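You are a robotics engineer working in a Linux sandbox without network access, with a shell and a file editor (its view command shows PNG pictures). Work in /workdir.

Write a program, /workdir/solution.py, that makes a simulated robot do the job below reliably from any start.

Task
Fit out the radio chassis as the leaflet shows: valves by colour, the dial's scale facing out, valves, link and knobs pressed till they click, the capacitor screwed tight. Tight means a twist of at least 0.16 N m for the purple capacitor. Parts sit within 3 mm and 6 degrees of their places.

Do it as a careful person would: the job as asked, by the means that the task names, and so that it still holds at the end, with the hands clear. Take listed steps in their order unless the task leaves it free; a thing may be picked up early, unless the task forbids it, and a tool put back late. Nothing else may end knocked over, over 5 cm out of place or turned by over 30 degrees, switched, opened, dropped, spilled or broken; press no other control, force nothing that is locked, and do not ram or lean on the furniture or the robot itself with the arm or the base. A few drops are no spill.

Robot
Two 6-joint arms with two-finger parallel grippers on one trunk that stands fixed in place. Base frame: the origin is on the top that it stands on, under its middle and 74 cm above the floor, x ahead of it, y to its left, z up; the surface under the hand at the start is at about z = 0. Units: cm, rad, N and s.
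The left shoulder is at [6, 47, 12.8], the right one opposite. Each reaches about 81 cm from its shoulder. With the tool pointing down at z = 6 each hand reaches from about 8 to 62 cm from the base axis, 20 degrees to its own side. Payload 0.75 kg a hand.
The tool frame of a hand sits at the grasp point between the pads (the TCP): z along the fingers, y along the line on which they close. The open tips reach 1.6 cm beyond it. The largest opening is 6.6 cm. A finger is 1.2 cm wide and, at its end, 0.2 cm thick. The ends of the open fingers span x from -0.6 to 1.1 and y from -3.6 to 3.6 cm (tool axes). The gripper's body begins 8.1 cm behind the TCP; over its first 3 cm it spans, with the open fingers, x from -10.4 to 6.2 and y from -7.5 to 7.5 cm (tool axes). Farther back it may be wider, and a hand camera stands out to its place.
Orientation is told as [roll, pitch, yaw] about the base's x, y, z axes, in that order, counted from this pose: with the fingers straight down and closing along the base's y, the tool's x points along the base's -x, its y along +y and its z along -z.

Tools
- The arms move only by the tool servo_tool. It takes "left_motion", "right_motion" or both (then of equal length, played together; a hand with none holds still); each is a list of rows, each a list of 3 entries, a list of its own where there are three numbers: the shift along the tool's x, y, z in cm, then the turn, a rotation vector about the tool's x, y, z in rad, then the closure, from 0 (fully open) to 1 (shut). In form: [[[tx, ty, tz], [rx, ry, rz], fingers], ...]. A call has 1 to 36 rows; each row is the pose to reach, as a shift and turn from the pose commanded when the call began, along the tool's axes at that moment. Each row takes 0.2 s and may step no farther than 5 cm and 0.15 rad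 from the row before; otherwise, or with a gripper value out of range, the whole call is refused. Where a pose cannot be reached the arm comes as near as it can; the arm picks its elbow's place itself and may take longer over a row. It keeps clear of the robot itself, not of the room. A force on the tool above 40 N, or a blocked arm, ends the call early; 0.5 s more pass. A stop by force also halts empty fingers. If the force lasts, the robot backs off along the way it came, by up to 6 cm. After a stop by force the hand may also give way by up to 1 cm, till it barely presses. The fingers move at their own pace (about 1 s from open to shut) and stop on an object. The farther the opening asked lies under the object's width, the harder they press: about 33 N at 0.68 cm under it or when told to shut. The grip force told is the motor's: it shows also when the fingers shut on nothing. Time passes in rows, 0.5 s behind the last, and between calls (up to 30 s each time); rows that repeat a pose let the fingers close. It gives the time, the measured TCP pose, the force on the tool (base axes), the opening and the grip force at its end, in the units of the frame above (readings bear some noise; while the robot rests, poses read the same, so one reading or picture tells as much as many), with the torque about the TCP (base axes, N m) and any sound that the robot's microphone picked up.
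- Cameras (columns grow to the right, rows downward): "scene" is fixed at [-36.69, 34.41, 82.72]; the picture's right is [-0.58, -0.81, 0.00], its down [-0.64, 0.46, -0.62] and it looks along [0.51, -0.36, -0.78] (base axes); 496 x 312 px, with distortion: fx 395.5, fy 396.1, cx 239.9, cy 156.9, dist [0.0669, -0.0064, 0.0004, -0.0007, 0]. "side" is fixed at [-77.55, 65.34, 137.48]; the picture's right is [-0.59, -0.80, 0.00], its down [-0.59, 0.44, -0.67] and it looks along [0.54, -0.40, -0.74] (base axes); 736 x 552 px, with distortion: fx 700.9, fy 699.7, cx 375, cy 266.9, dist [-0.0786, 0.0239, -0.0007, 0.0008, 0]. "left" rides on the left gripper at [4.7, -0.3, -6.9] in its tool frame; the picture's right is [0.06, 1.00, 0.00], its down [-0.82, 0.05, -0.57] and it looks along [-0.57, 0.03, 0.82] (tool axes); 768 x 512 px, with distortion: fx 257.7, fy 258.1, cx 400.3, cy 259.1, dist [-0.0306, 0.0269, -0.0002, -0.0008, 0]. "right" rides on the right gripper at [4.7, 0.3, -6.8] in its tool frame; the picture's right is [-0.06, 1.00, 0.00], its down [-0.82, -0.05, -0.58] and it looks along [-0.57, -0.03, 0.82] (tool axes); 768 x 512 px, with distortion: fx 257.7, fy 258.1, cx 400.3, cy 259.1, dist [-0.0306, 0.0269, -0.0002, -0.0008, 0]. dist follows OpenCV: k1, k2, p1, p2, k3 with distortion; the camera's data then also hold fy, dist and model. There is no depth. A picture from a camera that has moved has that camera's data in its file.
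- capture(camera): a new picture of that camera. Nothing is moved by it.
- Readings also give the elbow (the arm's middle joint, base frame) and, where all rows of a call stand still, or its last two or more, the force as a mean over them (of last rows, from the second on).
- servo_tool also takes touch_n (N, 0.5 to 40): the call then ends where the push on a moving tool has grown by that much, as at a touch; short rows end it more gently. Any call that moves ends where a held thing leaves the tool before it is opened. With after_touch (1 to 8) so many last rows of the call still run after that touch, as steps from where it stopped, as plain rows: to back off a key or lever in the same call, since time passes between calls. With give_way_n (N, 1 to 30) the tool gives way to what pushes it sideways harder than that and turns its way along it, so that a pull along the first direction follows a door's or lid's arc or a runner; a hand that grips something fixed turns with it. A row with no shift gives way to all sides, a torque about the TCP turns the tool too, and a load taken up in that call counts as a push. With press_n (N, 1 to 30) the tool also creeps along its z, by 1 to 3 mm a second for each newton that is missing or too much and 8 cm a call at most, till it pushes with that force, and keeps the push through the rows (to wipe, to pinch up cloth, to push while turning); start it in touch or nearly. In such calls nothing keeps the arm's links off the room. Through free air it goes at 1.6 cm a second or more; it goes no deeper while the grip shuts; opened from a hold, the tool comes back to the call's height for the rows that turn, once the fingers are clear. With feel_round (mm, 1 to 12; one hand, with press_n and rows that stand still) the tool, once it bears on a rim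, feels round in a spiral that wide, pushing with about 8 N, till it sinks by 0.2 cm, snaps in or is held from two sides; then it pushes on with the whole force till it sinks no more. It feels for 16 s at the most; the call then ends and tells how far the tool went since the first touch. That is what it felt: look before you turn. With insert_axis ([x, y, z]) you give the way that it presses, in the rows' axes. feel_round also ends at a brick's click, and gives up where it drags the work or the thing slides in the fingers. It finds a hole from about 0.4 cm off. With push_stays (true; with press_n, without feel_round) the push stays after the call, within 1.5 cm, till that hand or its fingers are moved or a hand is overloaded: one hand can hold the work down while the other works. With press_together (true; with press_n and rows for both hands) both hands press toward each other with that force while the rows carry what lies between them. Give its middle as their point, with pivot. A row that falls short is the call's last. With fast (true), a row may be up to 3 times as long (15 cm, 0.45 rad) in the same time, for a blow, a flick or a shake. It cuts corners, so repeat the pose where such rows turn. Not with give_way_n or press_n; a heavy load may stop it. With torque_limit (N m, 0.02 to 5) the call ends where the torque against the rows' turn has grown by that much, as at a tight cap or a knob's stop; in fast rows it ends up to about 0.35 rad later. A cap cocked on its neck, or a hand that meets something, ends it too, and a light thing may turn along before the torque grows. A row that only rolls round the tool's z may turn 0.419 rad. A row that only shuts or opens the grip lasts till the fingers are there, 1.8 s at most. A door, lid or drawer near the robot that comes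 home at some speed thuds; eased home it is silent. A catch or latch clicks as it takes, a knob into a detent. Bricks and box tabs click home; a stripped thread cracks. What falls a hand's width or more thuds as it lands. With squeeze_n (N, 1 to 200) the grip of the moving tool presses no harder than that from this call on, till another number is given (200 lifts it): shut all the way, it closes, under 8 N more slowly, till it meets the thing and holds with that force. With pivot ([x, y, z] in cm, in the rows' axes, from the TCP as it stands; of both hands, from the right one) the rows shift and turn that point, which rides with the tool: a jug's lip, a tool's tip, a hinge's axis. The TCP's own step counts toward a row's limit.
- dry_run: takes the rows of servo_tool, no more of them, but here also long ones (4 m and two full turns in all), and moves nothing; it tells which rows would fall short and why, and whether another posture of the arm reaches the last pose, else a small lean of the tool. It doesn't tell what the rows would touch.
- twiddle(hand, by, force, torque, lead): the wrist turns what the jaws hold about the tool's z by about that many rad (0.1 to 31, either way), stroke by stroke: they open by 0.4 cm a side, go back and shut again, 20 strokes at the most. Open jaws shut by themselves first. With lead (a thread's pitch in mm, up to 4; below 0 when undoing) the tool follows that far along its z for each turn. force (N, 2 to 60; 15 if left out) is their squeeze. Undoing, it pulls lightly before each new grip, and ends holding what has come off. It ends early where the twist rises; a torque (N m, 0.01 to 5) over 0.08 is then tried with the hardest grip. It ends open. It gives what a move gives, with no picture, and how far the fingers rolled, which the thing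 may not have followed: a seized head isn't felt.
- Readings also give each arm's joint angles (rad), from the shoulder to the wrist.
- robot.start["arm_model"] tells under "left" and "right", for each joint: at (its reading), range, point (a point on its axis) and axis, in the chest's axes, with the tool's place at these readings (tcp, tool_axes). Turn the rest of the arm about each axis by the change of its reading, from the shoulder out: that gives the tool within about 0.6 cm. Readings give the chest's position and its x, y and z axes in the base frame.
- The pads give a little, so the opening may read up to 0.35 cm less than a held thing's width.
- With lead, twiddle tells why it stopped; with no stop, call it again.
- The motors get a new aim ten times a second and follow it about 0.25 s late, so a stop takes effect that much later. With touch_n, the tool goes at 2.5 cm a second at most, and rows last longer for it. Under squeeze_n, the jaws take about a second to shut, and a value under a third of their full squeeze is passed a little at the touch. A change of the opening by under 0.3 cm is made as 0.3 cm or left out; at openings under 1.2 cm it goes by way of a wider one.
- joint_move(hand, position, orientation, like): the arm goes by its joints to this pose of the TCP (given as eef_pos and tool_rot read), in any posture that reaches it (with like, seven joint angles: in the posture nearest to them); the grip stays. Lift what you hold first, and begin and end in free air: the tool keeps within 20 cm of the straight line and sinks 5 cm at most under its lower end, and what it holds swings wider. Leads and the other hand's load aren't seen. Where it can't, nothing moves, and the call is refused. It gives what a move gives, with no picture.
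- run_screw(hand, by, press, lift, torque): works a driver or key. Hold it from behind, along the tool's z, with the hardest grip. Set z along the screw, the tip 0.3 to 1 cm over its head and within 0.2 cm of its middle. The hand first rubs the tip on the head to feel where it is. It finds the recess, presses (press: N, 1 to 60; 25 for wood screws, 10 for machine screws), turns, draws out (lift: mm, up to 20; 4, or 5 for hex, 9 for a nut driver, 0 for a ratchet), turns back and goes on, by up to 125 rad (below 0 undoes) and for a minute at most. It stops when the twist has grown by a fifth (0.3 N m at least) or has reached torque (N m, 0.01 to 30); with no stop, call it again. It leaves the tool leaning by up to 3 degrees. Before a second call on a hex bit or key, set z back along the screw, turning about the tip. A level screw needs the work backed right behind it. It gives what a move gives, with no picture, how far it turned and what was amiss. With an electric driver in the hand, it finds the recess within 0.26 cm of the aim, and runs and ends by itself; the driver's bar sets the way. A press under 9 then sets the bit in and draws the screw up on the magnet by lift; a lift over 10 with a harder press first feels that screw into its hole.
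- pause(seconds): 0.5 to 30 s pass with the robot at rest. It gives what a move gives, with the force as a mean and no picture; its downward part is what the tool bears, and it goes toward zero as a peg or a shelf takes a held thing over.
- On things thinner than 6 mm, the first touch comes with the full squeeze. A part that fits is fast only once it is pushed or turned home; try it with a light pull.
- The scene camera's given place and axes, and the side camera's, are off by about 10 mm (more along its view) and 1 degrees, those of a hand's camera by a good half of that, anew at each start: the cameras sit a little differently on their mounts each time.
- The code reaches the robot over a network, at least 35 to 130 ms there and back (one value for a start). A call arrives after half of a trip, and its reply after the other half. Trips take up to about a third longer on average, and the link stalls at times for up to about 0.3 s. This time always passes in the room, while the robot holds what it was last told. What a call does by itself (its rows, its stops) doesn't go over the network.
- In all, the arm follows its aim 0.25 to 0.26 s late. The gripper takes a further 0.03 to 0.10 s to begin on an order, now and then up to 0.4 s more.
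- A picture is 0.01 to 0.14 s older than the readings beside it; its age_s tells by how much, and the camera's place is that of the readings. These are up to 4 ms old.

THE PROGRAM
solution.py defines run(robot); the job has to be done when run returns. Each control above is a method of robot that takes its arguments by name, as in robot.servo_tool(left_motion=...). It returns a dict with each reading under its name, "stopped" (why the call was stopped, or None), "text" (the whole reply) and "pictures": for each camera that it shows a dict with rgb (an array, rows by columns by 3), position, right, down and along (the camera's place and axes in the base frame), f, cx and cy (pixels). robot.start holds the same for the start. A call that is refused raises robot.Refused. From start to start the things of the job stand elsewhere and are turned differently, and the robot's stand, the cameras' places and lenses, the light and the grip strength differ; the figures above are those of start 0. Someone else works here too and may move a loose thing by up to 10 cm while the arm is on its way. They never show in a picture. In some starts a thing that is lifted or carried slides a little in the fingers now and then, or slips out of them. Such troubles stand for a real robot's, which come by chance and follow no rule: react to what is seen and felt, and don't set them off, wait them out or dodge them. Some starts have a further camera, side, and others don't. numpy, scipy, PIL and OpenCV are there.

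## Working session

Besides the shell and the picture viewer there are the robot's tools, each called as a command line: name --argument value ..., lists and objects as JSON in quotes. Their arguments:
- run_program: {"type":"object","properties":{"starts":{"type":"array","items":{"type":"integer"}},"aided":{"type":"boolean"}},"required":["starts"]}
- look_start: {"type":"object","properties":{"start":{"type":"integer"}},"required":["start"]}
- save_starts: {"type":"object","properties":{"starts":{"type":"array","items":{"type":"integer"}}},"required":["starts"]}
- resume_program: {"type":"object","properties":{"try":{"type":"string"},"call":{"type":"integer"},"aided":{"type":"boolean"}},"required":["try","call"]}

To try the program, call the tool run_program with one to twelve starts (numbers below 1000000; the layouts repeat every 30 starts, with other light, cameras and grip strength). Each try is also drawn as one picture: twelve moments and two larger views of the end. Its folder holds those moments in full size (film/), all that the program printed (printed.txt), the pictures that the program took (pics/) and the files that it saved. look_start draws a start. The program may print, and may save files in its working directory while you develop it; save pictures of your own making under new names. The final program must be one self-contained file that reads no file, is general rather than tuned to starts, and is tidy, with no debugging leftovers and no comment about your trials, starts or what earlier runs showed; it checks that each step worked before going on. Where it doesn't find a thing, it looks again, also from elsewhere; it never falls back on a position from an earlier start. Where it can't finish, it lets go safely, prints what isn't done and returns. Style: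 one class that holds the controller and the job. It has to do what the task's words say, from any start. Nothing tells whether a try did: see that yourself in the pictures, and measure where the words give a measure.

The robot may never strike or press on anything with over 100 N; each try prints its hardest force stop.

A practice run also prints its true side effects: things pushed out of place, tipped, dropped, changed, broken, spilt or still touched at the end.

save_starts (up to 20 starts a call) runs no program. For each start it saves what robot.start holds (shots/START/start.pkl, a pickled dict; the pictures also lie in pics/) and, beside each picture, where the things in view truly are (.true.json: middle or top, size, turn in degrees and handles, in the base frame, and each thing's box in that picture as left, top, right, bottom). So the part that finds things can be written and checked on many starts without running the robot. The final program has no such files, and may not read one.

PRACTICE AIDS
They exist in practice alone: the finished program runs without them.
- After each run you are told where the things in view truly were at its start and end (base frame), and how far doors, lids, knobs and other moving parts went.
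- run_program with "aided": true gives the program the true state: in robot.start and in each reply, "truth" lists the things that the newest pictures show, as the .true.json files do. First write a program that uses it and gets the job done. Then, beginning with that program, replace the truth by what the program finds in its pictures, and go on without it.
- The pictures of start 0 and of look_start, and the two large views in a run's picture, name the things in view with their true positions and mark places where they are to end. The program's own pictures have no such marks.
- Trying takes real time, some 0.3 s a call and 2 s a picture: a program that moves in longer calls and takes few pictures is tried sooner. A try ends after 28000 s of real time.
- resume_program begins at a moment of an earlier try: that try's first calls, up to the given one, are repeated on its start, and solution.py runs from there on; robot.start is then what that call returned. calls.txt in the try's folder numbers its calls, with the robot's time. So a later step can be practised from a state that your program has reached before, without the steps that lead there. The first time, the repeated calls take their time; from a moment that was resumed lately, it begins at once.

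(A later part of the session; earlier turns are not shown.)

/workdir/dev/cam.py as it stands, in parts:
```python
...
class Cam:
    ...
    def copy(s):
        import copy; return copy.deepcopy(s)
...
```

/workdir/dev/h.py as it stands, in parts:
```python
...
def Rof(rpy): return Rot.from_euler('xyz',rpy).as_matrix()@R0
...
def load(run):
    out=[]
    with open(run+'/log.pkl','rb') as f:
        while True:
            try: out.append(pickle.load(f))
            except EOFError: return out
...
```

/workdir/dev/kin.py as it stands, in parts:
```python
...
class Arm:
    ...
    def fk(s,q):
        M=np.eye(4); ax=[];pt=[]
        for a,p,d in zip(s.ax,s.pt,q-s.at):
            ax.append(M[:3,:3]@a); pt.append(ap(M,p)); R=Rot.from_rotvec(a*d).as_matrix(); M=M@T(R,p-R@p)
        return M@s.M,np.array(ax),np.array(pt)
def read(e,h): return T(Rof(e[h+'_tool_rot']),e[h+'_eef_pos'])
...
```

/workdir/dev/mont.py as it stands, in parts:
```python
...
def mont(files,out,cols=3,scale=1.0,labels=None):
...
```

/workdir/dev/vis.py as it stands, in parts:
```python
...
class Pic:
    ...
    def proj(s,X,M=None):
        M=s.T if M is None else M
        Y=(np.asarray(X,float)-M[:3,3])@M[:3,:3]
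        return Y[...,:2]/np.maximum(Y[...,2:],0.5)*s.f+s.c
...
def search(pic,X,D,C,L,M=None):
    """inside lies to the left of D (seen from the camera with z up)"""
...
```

View /workdir/v/a.png

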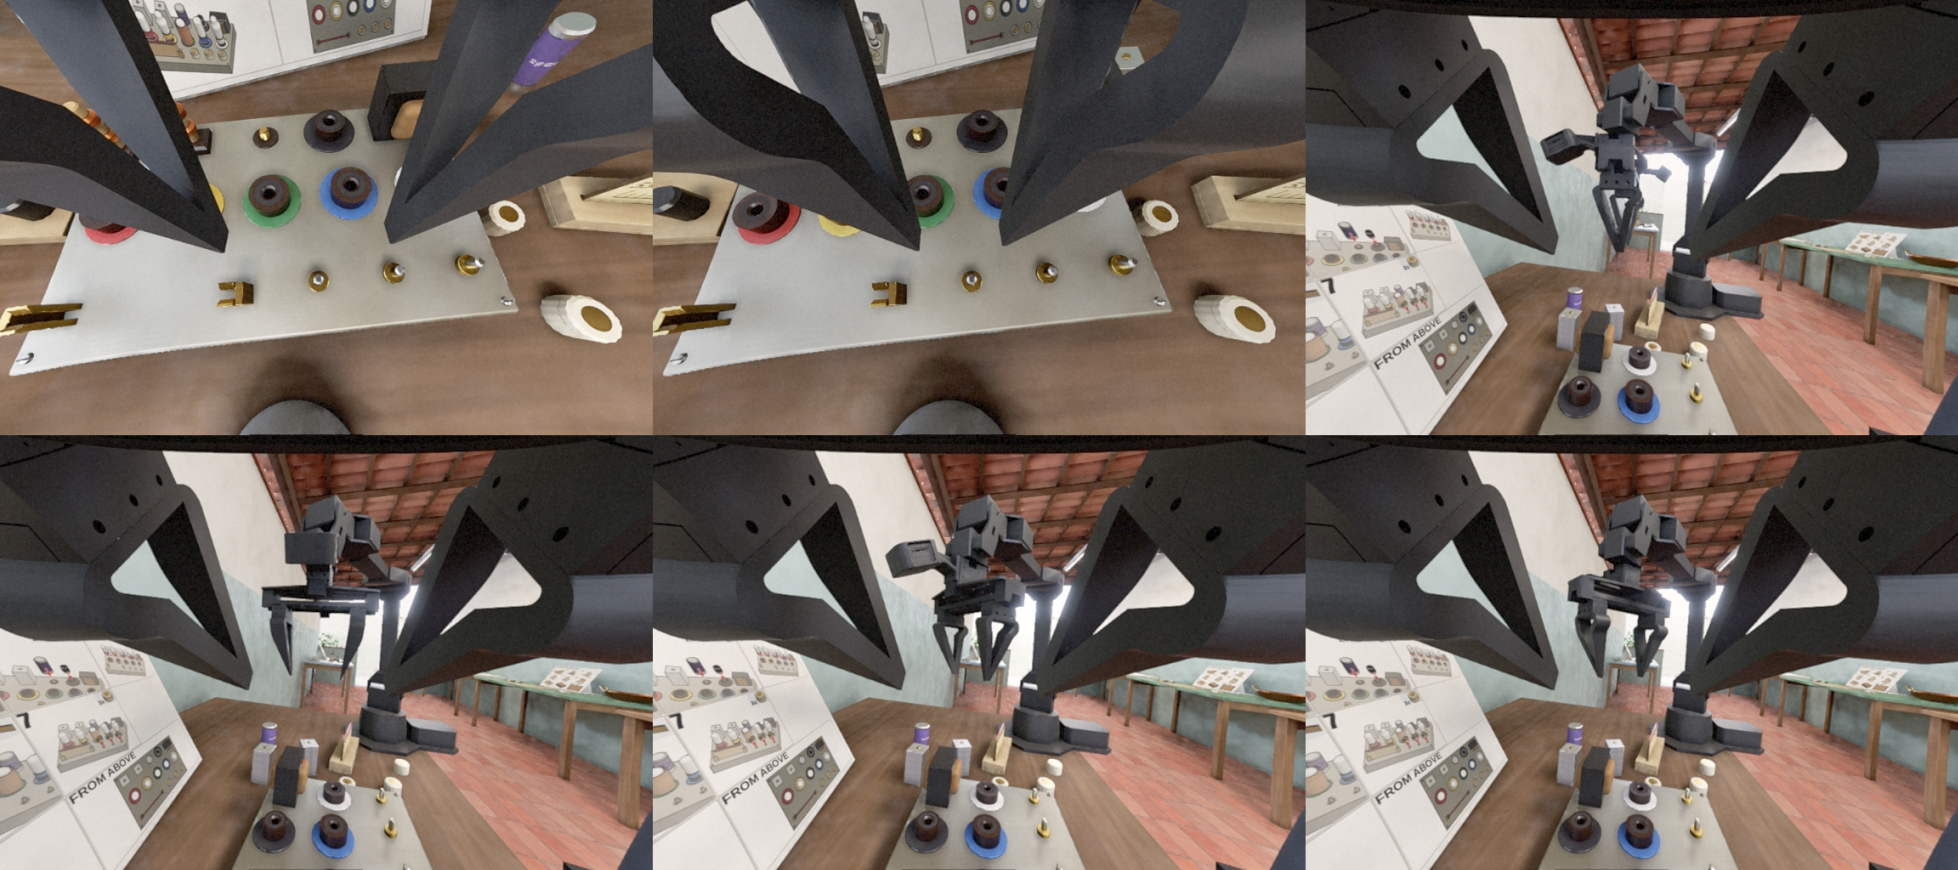

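```bash
cd /workdir; cat >> dev/kin.py <<'E'
def jac(A,q):
    M,ax,pt=A.fk(q); return M,np.r_[np.cross(ax,M[:3,3]-pt).T,ax.T]
def ik(A,X,q):
    q=q.copy()
    for i in range(30):
        M,Jm=jac(A,q); e=np.r_[X[:3,3]-M[:3,3],Rot.from_matrix(X[:3,:3]@M[:3,:3].T).as_rotvec()]
        d=np.linalg.solve(Jm,e); q+=d/max(1,abs(d).max()/.3)
        if abs(d).max()<1e-6: break
    return q
E
cat > dev/fr2.py <<'E'
import sys; sys.path.insert(0,'/workdir/dev')
from kin import *
np.set_printoptions(suppress=True,precision=1,linewidth=170)
for run,h,n0 in [('006_start0','right',200),('006_start2','right',200),('005_start0','left',200),('005_start1','left',200),('005_start2','left',200)]:
    L=load('runs/'+run); A=Arm(L[0],h); cmd=T(Rof([0,0,0]),L[0][h+'_eef_pos']); E=[];Tq=[];DQ=[]; q0=np.array(L[0][h+'_joint angles'])[J]
    for e in L[1:n0]:
        if h+'_motion' not in e['kw']: continue
        r=e['kw'][h+'_motion'][-1]; cmd=cmd@ex(np.r_[r[0],r[1]]); q=np.array(e[h+'_joint angles'])[J]
        qc=ik(A,cmd,q); M,Jm=jac(A,q); Jm[:3]/=100
        E.append(qc-q); Tq.append(-Jm.T@np.r_[e[h+'_contact_force'],e[h+'_moment']]); DQ.append(q-q0); q0=q
    E,Tq,DQ=map(np.array,(E,Tq,DQ))
    print(run,h,len(E)); print(' K',np.array([np.polyfit(E[:,j],Tq[:,j],1)[0] for j in range(6)]),'corr',100*np.array([np.corrcoef(E[:,j],Tq[:,j])[0,1] for j in range(6)]))
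    for j in range(6):
        p=DQ[:,j]>.002; n=DQ[:,j]<-.002
        if p.any() and n.any(): print('  j',j,'e+ %.1f±%.1f e- %.1f±%.1f mrad'%(1e3*E[p,j].mean(),1e3*E[p,j].std(),1e3*E[n,j].mean(),1e3*E[n,j].std()),' tq+ %.2f±%.2f tq- %.2f±%.2f'%(Tq[p,j].mean(),Tq[p,j].std(),Tq[n,j].mean(),Tq[n,j].std()))
    if run=='006_start0':
        for j in range(6): print(j,np.round(E[1:62,j]*1e3).astype(int).tolist())
E
python3 dev/fr2.py
```

```text
006_start0 right 81
 K [  17.4   -7.9  169.8    2.9 -106.5    0.6] corr [ 14.6 -15.4  87.6   4.1 -48.2   7.8]
  j 0 e+ 1.8±1.8 e- -0.2±0.7 mrad  tq+ -0.08±0.20 tq- -0.04±0.30
  j 1 e+ -2.2±7.3 e- -12.3±5.2 mrad  tq+ -0.34±0.32 tq- -0.28±0.15
  j 2 e+ 10.5±3.4 e- 3.4±5.7 mrad  tq+ 1.04±0.93 tq- -0.68±0.85
  j 3 e+ -0.4±2.0 e- 0.8±2.5 mrad  tq+ -0.04±0.15 tq- 0.05±0.14
  j 4 e+ -19.8±2.8 e- -22.7±2.3 mrad  tq+ -0.27±0.55 tq- 0.46±0.61
  j 5 e+ 5.3±3.0 e- 2.7±2.9 mrad  tq+ 0.00±0.02 tq- -0.01±0.02
0 [3, 5, 4, 6, 5, 0, -2, 0, 0, 0, 0, 0, -1, -4, -1, 1, 4, 3, 3, 4, 5, 4, 4, 5, 5, 5, 2, 2, 1, 0, 0, -1, -1, 0, -1, 0, 1, 1, 2, 2, 2, 2, 2, 2, 2, 2, 2, 2, 2, 2, 2, 2, 2, 2, 2, 2, 2, 2, 2, 2, 0]
1 [-17, -17, -18, -19, -19, -17, -16, -15, -14, -11, -11, -10, -9, -8, -7, -8, -9, -8, -9, -9, -6, -3, 0, 3, 7, 3, 0, -3, -6, -9, -13, -15, -16, -17, -15, -12, -9, -6, -3, 1, 1, 2, 3, 4, 4, 4, 3, 2, 1, 1, 0, -1, -2, -2, -3, -2, -2, -1, 0, 1, -8]
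2 [11, 12, 12, 14, 13, 12, 10, 9, 8, 7, 6, 4, 3, 2, 1, 4, 5, 6, 8, 9, 4, -1, -6, -5, -3, 4, 8, 13, 14, 14, 14, 13, 12, 14, 13, 9, 4, -1, -4, -3, 0, 2, 7, 9, 11, 7, 5, 2, 2, 0, -1, -3, -2, -3, -5, -1, 2, 5, 7, 10, 5]
3 [-2, -2, -2, -2, -2, -2, -2, -2, -2, -2, -2, -2, -2, -2, -2, -2, -2, -2, -2, -2, -2, -2, -2, -2, -2, -2, -2, -2, -2, -2, -2, -2, -2, -2, -2, -2, -2, -2, -2, -2, -2, -2, -2, -2, -2, -2, -2, -2, -2, -2, -2, -2, -2, -2, -2, -2, -2, -2, -2, -2, 0]
4 [-22, -23, -23, -23, -24, -23, -21, -21, -20, -20, -19, -19, -19, -18, -18, -20, -21, -21, -21, -22, -20, -19, -17, -17, -18, -20, -22, -24, -24, -26, -23, -23, -25, -23, -25, -23, -22, -18, -18, -17, -20, -23, -26, -25, -25, -22, -19, -18, -18, -19, -19, -16, -18, -19, -18, -22, -25, -27, -26, -24, -19]
5 [4, 6, 6, 8, 6, 4, 1, -1, 1, 1, 2, -1, 1, -1, 0, 2, 4, 4, 6, 6, 6, 5, 6, 6, 5, 4, 4, 3, 2, 2, 1, 1, 0, 2, 1, 2, 2, 3, 3, 4, 4, 4, 4, 4, 4, 4, 4, 4, 4, 4, 4, 4, 4, 4, 4, 4, 4, 4, 4, 4, 6]
006_start2 right 81
 K [  12.3    0.7  156.4   19.2 -119.3    3. ] corr [ 14.6   1.3  78.5  27.5 -60.2  43.2]
  j 0 e+ -0.1±1.5 e- -3.6±2.6 mrad  tq+ -0.01±0.25 tq- -0.00±0.25
  j 1 e+ -0.4±8.0 e- -11.7±5.7 mrad  tq+ -0.05±0.34 tq- -0.25±0.34
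  j 2 e+ 9.6±5.0 e- 1.9±4.7 mrad  tq+ 1.13±0.80 tq- -0.67±0.97
  j 3 e+ 4.7±3.2 e- 0.4±2.8 mrad  tq+ 0.10±0.16 tq- 0.02±0.10
  j 4 e+ -18.2±3.6 e- -22.4±2.8 mrad  tq+ -0.30±0.52 tq- 0.64±0.45
  j 5 e+ 1.4±1.9 e- -0.4±3.7 mrad  tq+ 0.01±0.01 tq- -0.01±0.02
005_start0 left 28
 K [ 25.8 -21.2 111.2   5.5 -83.4   1.5] corr [ 37.2 -40.8  55.7  19.7 -34.3  28. ]
  j 0 e+ 1.4±2.0 e- -3.3±1.8 mrad  tq+ 0.03±0.17 tq- -0.14±0.22
  j 1 e+ -4.8±6.1 e- -16.6±5.8 mrad  tq+ -0.57±0.36 tq- 0.03±0.27
  j 2 e+ 12.7±4.4 e- 4.4±8.8 mrad  tq+ 1.25±0.87 tq- -1.65±0.52
  j 3 e+ 5.3±3.1 e- 0.4±2.9 mrad  tq+ 0.03±0.11 tq- -0.04±0.09
  j 4 e+ -13.7±4.4 e- -16.7±3.6 mrad  tq+ -0.85±0.79 tq- 0.57±0.75
  j 5 e+ 0.2±3.2 e- -5.0±3.5 mrad  tq+ 0.01±0.03 tq- -0.01±0.02
005_start1 left 28
 K [  22.3  -28.   128.9   14.8 -111.4    2.6] corr [ 20.1 -48.3  72.4  46.8 -55.4  40.9]
  j 0 e+ 1.2±1.6 e- -3.4±1.8 mrad  tq+ -0.01±0.21 tq- -0.10±0.38
  j 1 e+ 0.2±4.9 e- -15.0±5.7 mrad  tq+ -0.60±0.48 tq- 0.17±0.23
  j 2 e+ 8.2±5.5 e- -6.2±8.8 mrad  tq+ 1.56±0.91 tq- -1.77±0.57
  j 3 e+ 5.0±3.2 e- 0.0±1.5 mrad  tq+ 0.06±0.12 tq- -0.02±0.07
  j 4 e+ -8.6±5.5 e- -15.3±3.8 mrad  tq+ -1.05±0.77 tq- 0.69±0.76
  j 5 e+ 3.3±2.8 e- -2.9±2.9 mrad  tq+ 0.02±0.02 tq- -0.01±0.03
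005_start2 left 28
 K [  6.8 -15.3 105.2   8.  -61.4  -0.2] corr [ 13.8 -20.7  48.7  19.6 -33.1  -8.2]
  j 0 e+ -0.7±3.7 e- -6.4±2.7 mrad  tq+ -0.08±0.23 tq- -0.06±0.17
  j 1 e+ -8.1±5.1 e- -15.3±6.3 mrad  tq+ -0.61±0.51 tq- 0.08±0.17
  j 2 e+ 11.5±4.5 e- 4.7±8.3 mrad  tq+ 1.28±0.66 tq- -1.67±0.66
  j 3 e+ 5.1±3.1 e- 0.0±2.4 mrad  tq+ 0.05±0.16 tq- -0.10±0.07
  j 4 e+ -11.5±5.5 e- -15.7±4.7 mrad  tq+ -0.90±0.78 tq- 0.61±0.60
  j 5 e+ 1.1±5.2 e- -7.3±4.0 mrad  tq+ -0.01±0.02 tq- -0.01±0.01
```

```bash
cd /workdir; cat > dev/fi.py <<'E'
import sys; sys.path.insert(0,'/workdir/dev')
from ba1 import *; from kin import *
o=[]
for run,h in [('005_start0','left'),('005_start1','right')]:
    ims=[Pic(e['pictures'][h]).rgb for e in load('runs/'+run) if e['call']=='capture' and h in e['pictures']]
    m=np.mean(ims,0); o.append((255*np.clip(m/150,0,1)**.7).astype(np.uint8)[...,::-1])
a=cv2.resize(o[0],None,fx=1.5,fy=1.5,interpolation=cv2.INTER_CUBIC)[250:]
z=cv2.resize(o[0][185:315,270:520],None,fx=4,fy=4,interpolation=cv2.INTER_CUBIC)
b=cv2.resize(o[1],None,fx=1.5,fy=1.5,interpolation=cv2.INTER_CUBIC)[250:]
z2=cv2.resize(o[1][185:315,270:520],None,fx=4,fy=4,interpolation=cv2.INTER_CUBIC)
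mont([a,z,b,z2],'v/a.png',2,.85)
for e in load('runs/006_start0')[-25:]:
    if 'right_finger_gap' in e: print(e['kw'].get('right_motion',[[0,0,None]])[-1][2],e['right_finger_gap'],e['right_grasp_force'],e['time'])
E
python3 dev/fi.py
```

```text
0 6.61 0.0 89.5
0 6.61 0.0 93.3
0 6.61 0.0 94.9
0 6.61 0.3 96.1
0.25 5.02 0.1 97.7
0.5 3.31 0.1 99.3
0.75 1.71 0.0 101.0
1 0.0 26.1 102.6
0 6.61 0.1 105.0
None 6.61 0.1 108.6
None 6.61 0.1 111.1
0 6.61 0.0 114.9
0 6.61 0.1 117.5
0 6.61 0.0 121.3
```

View /workdir/v/a.png

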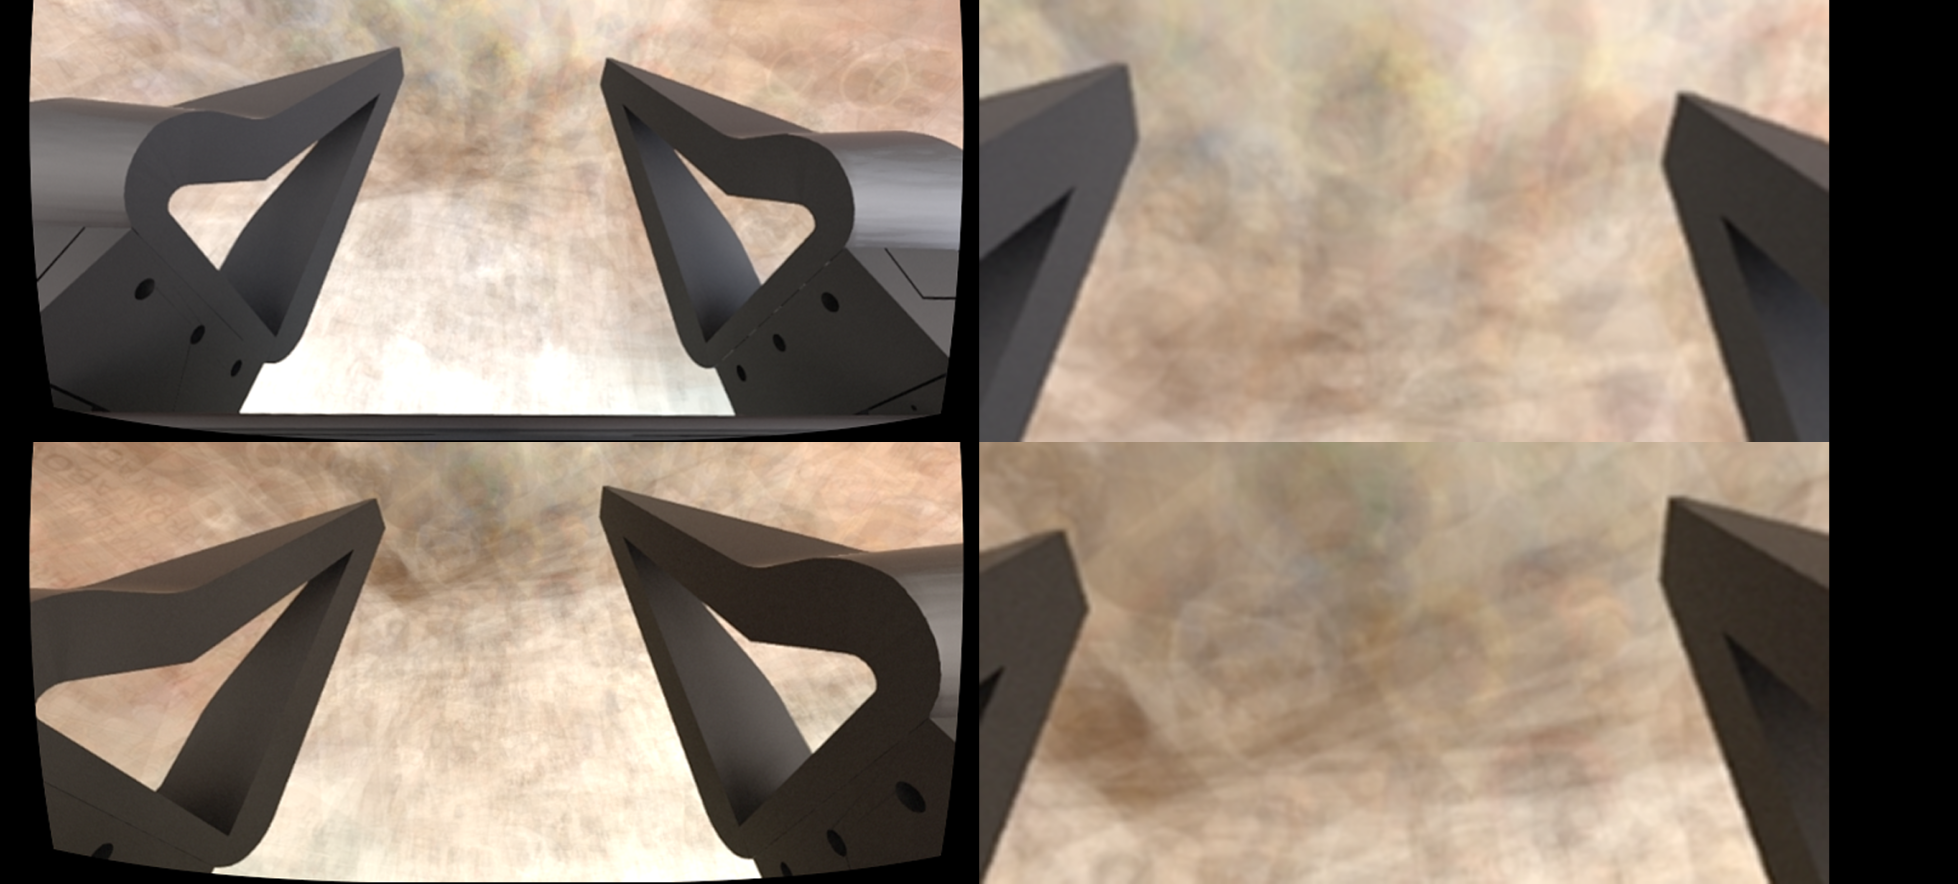

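```bash
cd /workdir; cat > dev/fi2.py <<'E'
import sys; sys.path.insert(0,'/workdir/dev')
from ba1 import *; from kin import *
np.set_printoptions(suppress=True,precision=2,linewidth=170)
kc={('005_start0','left'):[.26,.37,-1.38],('005_start0','right'):[-.15,-.4,.46],('005_start1','left'):[-.31,.04,1.12],('005_start1','right'):[.6,.29,-.37],('005_start2','left'):[-.35,-.04,.43],('005_start2','right'):[-.16,.58,-.37]}
S=[]
for (run,h),c in kc.items():
    L=load('runs/'+run); Ps=[Pic(e['pictures'][h]) for e in L if e['call']=='capture' and h in e['pictures']]
    P=Ps[0]; P.im=np.mean([p.im for p in Ps],0).astype(np.float32); P.rgb=P.im.astype(np.uint8); N=inv(read(L[0],h))@Pic(L[0]['pictures'][h]).told; pics=[(P,6.61)]
    if h=='right' and run[-1]!='1':
        L=load('runs/006'+run[3:]); ii=[i for i,e in enumerate(L) if e['call']=='capture'][-8:-5]
        pics+=[(Pic(L[i]['pictures'][h]),L[i-1]['right_finger_gap']) for i in ii]
    S.append(dict(N=N,c=np.r_[c,0,0,0],x=np.r_[c,0,0,0],pics=pics))
P=S[0]['pics'][0][0]; P.T=S[0]['N']@ex(S[0]['x'])
def aty(uv,y):
    r=P.ray(uv); return P.T[:3,3]+r*(y-P.T[1,3])/r[1]
k=.85*4; A=aty([270+(1127-979)/k,185+63/k],-3.3); B=aty([270+(1138-979)/k,185+138/k],-3.3); Cc=aty([300/1.275,(250*.85+330)/1.275],-3.3); D=aty([200/1.275,(250*.85+99)/1.275],-4.2)
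print(A,B,Cc,D)
g=(np.array([A,B,Cc,D])*[1,-1,1]-[0,3.3,0]).ravel()
def fm(g,gap):
    X=[];Dd=[]
    for s in (1,-1):
        A,B,C,D=(g.reshape(4,3)+[0,gap/2,0])*[1,s,1]
        for a,b,n in ((D,A,30),(A,B,8),(B,C,40)):
            x,d=seg(a+.08*(b-a)/np.linalg.norm(b-a),b-.08*(b-a)/np.linalg.norm(b-a),n); X.append(x); Dd.append(d*s)
    return np.vstack(X),np.vstack(Dd)
for L_ in [12,8,5,3,3,2,2]:
    obs=[]
    for i,s in enumerate(S):
        for P,gap in s['pics']:
            X,Dd=fm(g,gap); P.T=s['N']@ex(s['x']); q,n,ok,st=search(P,X,Dd,np.tile([-1.3,-1.2,-1.1],(len(X),1)),L_); obs.append((i,P,gap,q,n,ok))
    def res(v):
        o=[]
        for i,P,gap,q,n,ok in obs:
            r=((P.proj(fm(v[:12],gap)[0],S[i]['N']@ex(v[12+6*i:18+6*i]))-q)*n).sum(1)[ok]; o.append(np.sign(r)*np.sqrt(np.log1p((r/(L_/4))**2))*.5)
        pr=[(v[12+6*i:18+6*i]-s['c'])/[.2,.2,.2,.007,.007,.007] for i,s in enumerate(S)]
        return np.r_[np.concatenate(o),np.ravel(pr),(v[:12]-g)*.5]
    v=least_squares(res,np.r_[g,np.ravel([s['x'] for s in S])],x_scale='jac',max_nfev=15).x; g=v[:12]
    for i,s in enumerate(S): s['x']=v[12+6*i:18+6*i]
print(g.reshape(4,3))
for s in S: print(s['x']*[1,1,1,57,57,57],s['c'][:3],(s['N']@ex(s['x']))[:3,3]-(s['N']@ex(s['c']))[:3,3])
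for i,P,gap,q,n,ok in obs: print(i,gap,ok.sum(),np.median(abs(((P.proj(fm(g,gap)[0],S[i]['N']@ex(S[i]['x']))-q)*n).sum(1)[ok])).round(2),end=' | ')
print(); print(S[0]['N'],S[1]['N'])
E
python3 dev/fi2.py
```

```text
[ 1.02 -3.3   1.3 ] [ 0.04 -3.3   1.31] [-1.05 -3.3  -5.78] [ 2.65 -4.2  -4.46]
[[ 0.91  0.02  1.65]
 [-0.09 -0.02  1.55]
 [-3.5   0.93 -7.51]
 [ 2.02  2.89 -4.44]]
[ 0.22  0.39 -1.31 -0.03  0.49  0.47] [ 0.26  0.37 -1.38] [-0.05 -0.04  0.04]
[-0.16 -0.38  0.41 -0.13 -0.25 -0.12] [-0.15 -0.4   0.46] [ 0.02 -0.01 -0.05]
[-0.23 -0.03  1.17  0.05  0.19 -0.22] [-0.31  0.04  1.12] [0.03 0.08 0.08]
[ 0.63  0.31 -0.37  0.45 -0.08 -0.26] [ 0.6   0.29 -0.37] [-0.02  0.03 -0.01]
[-0.35 -0.01  0.42 -0.16 -0.13  0.01] [-0.35 -0.04  0.43] [-0.02  0.   -0.02]
[-0.07  0.56 -0.43 -0.27 -0.29 -0.04] [-0.16  0.58 -0.37] [ 0.04  0.1  -0.03]
0 6.61 130 0.08 | 1 6.61 124 0.1 | 1 5.02 100 0.13 | 1 3.31 106 0.09 | 1 1.71 99 0.13 | 2 6.61 117 0.08 | 3 6.61 132 0.06 | 4 6.61 127 0.07 | 5 6.61 134 0.11 | 5 4.99 117 0.12 | 5 3.3 118 0.08 | 5 1.6 113 0.12 | 
[[ 0.06 -0.82 -0.57  4.74]
 [ 1.    0.05  0.03 -0.35]
 [ 0.   -0.57  0.82 -6.93]
 [ 0.    0.    0.    1.  ]] [[-0.06 -0.82 -0.57  4.71]
 [ 1.   -0.05 -0.04  0.3 ]
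 [ 0.   -0.57  0.82 -6.87]
 [ 0.    0.    0.    1.  ]]
```

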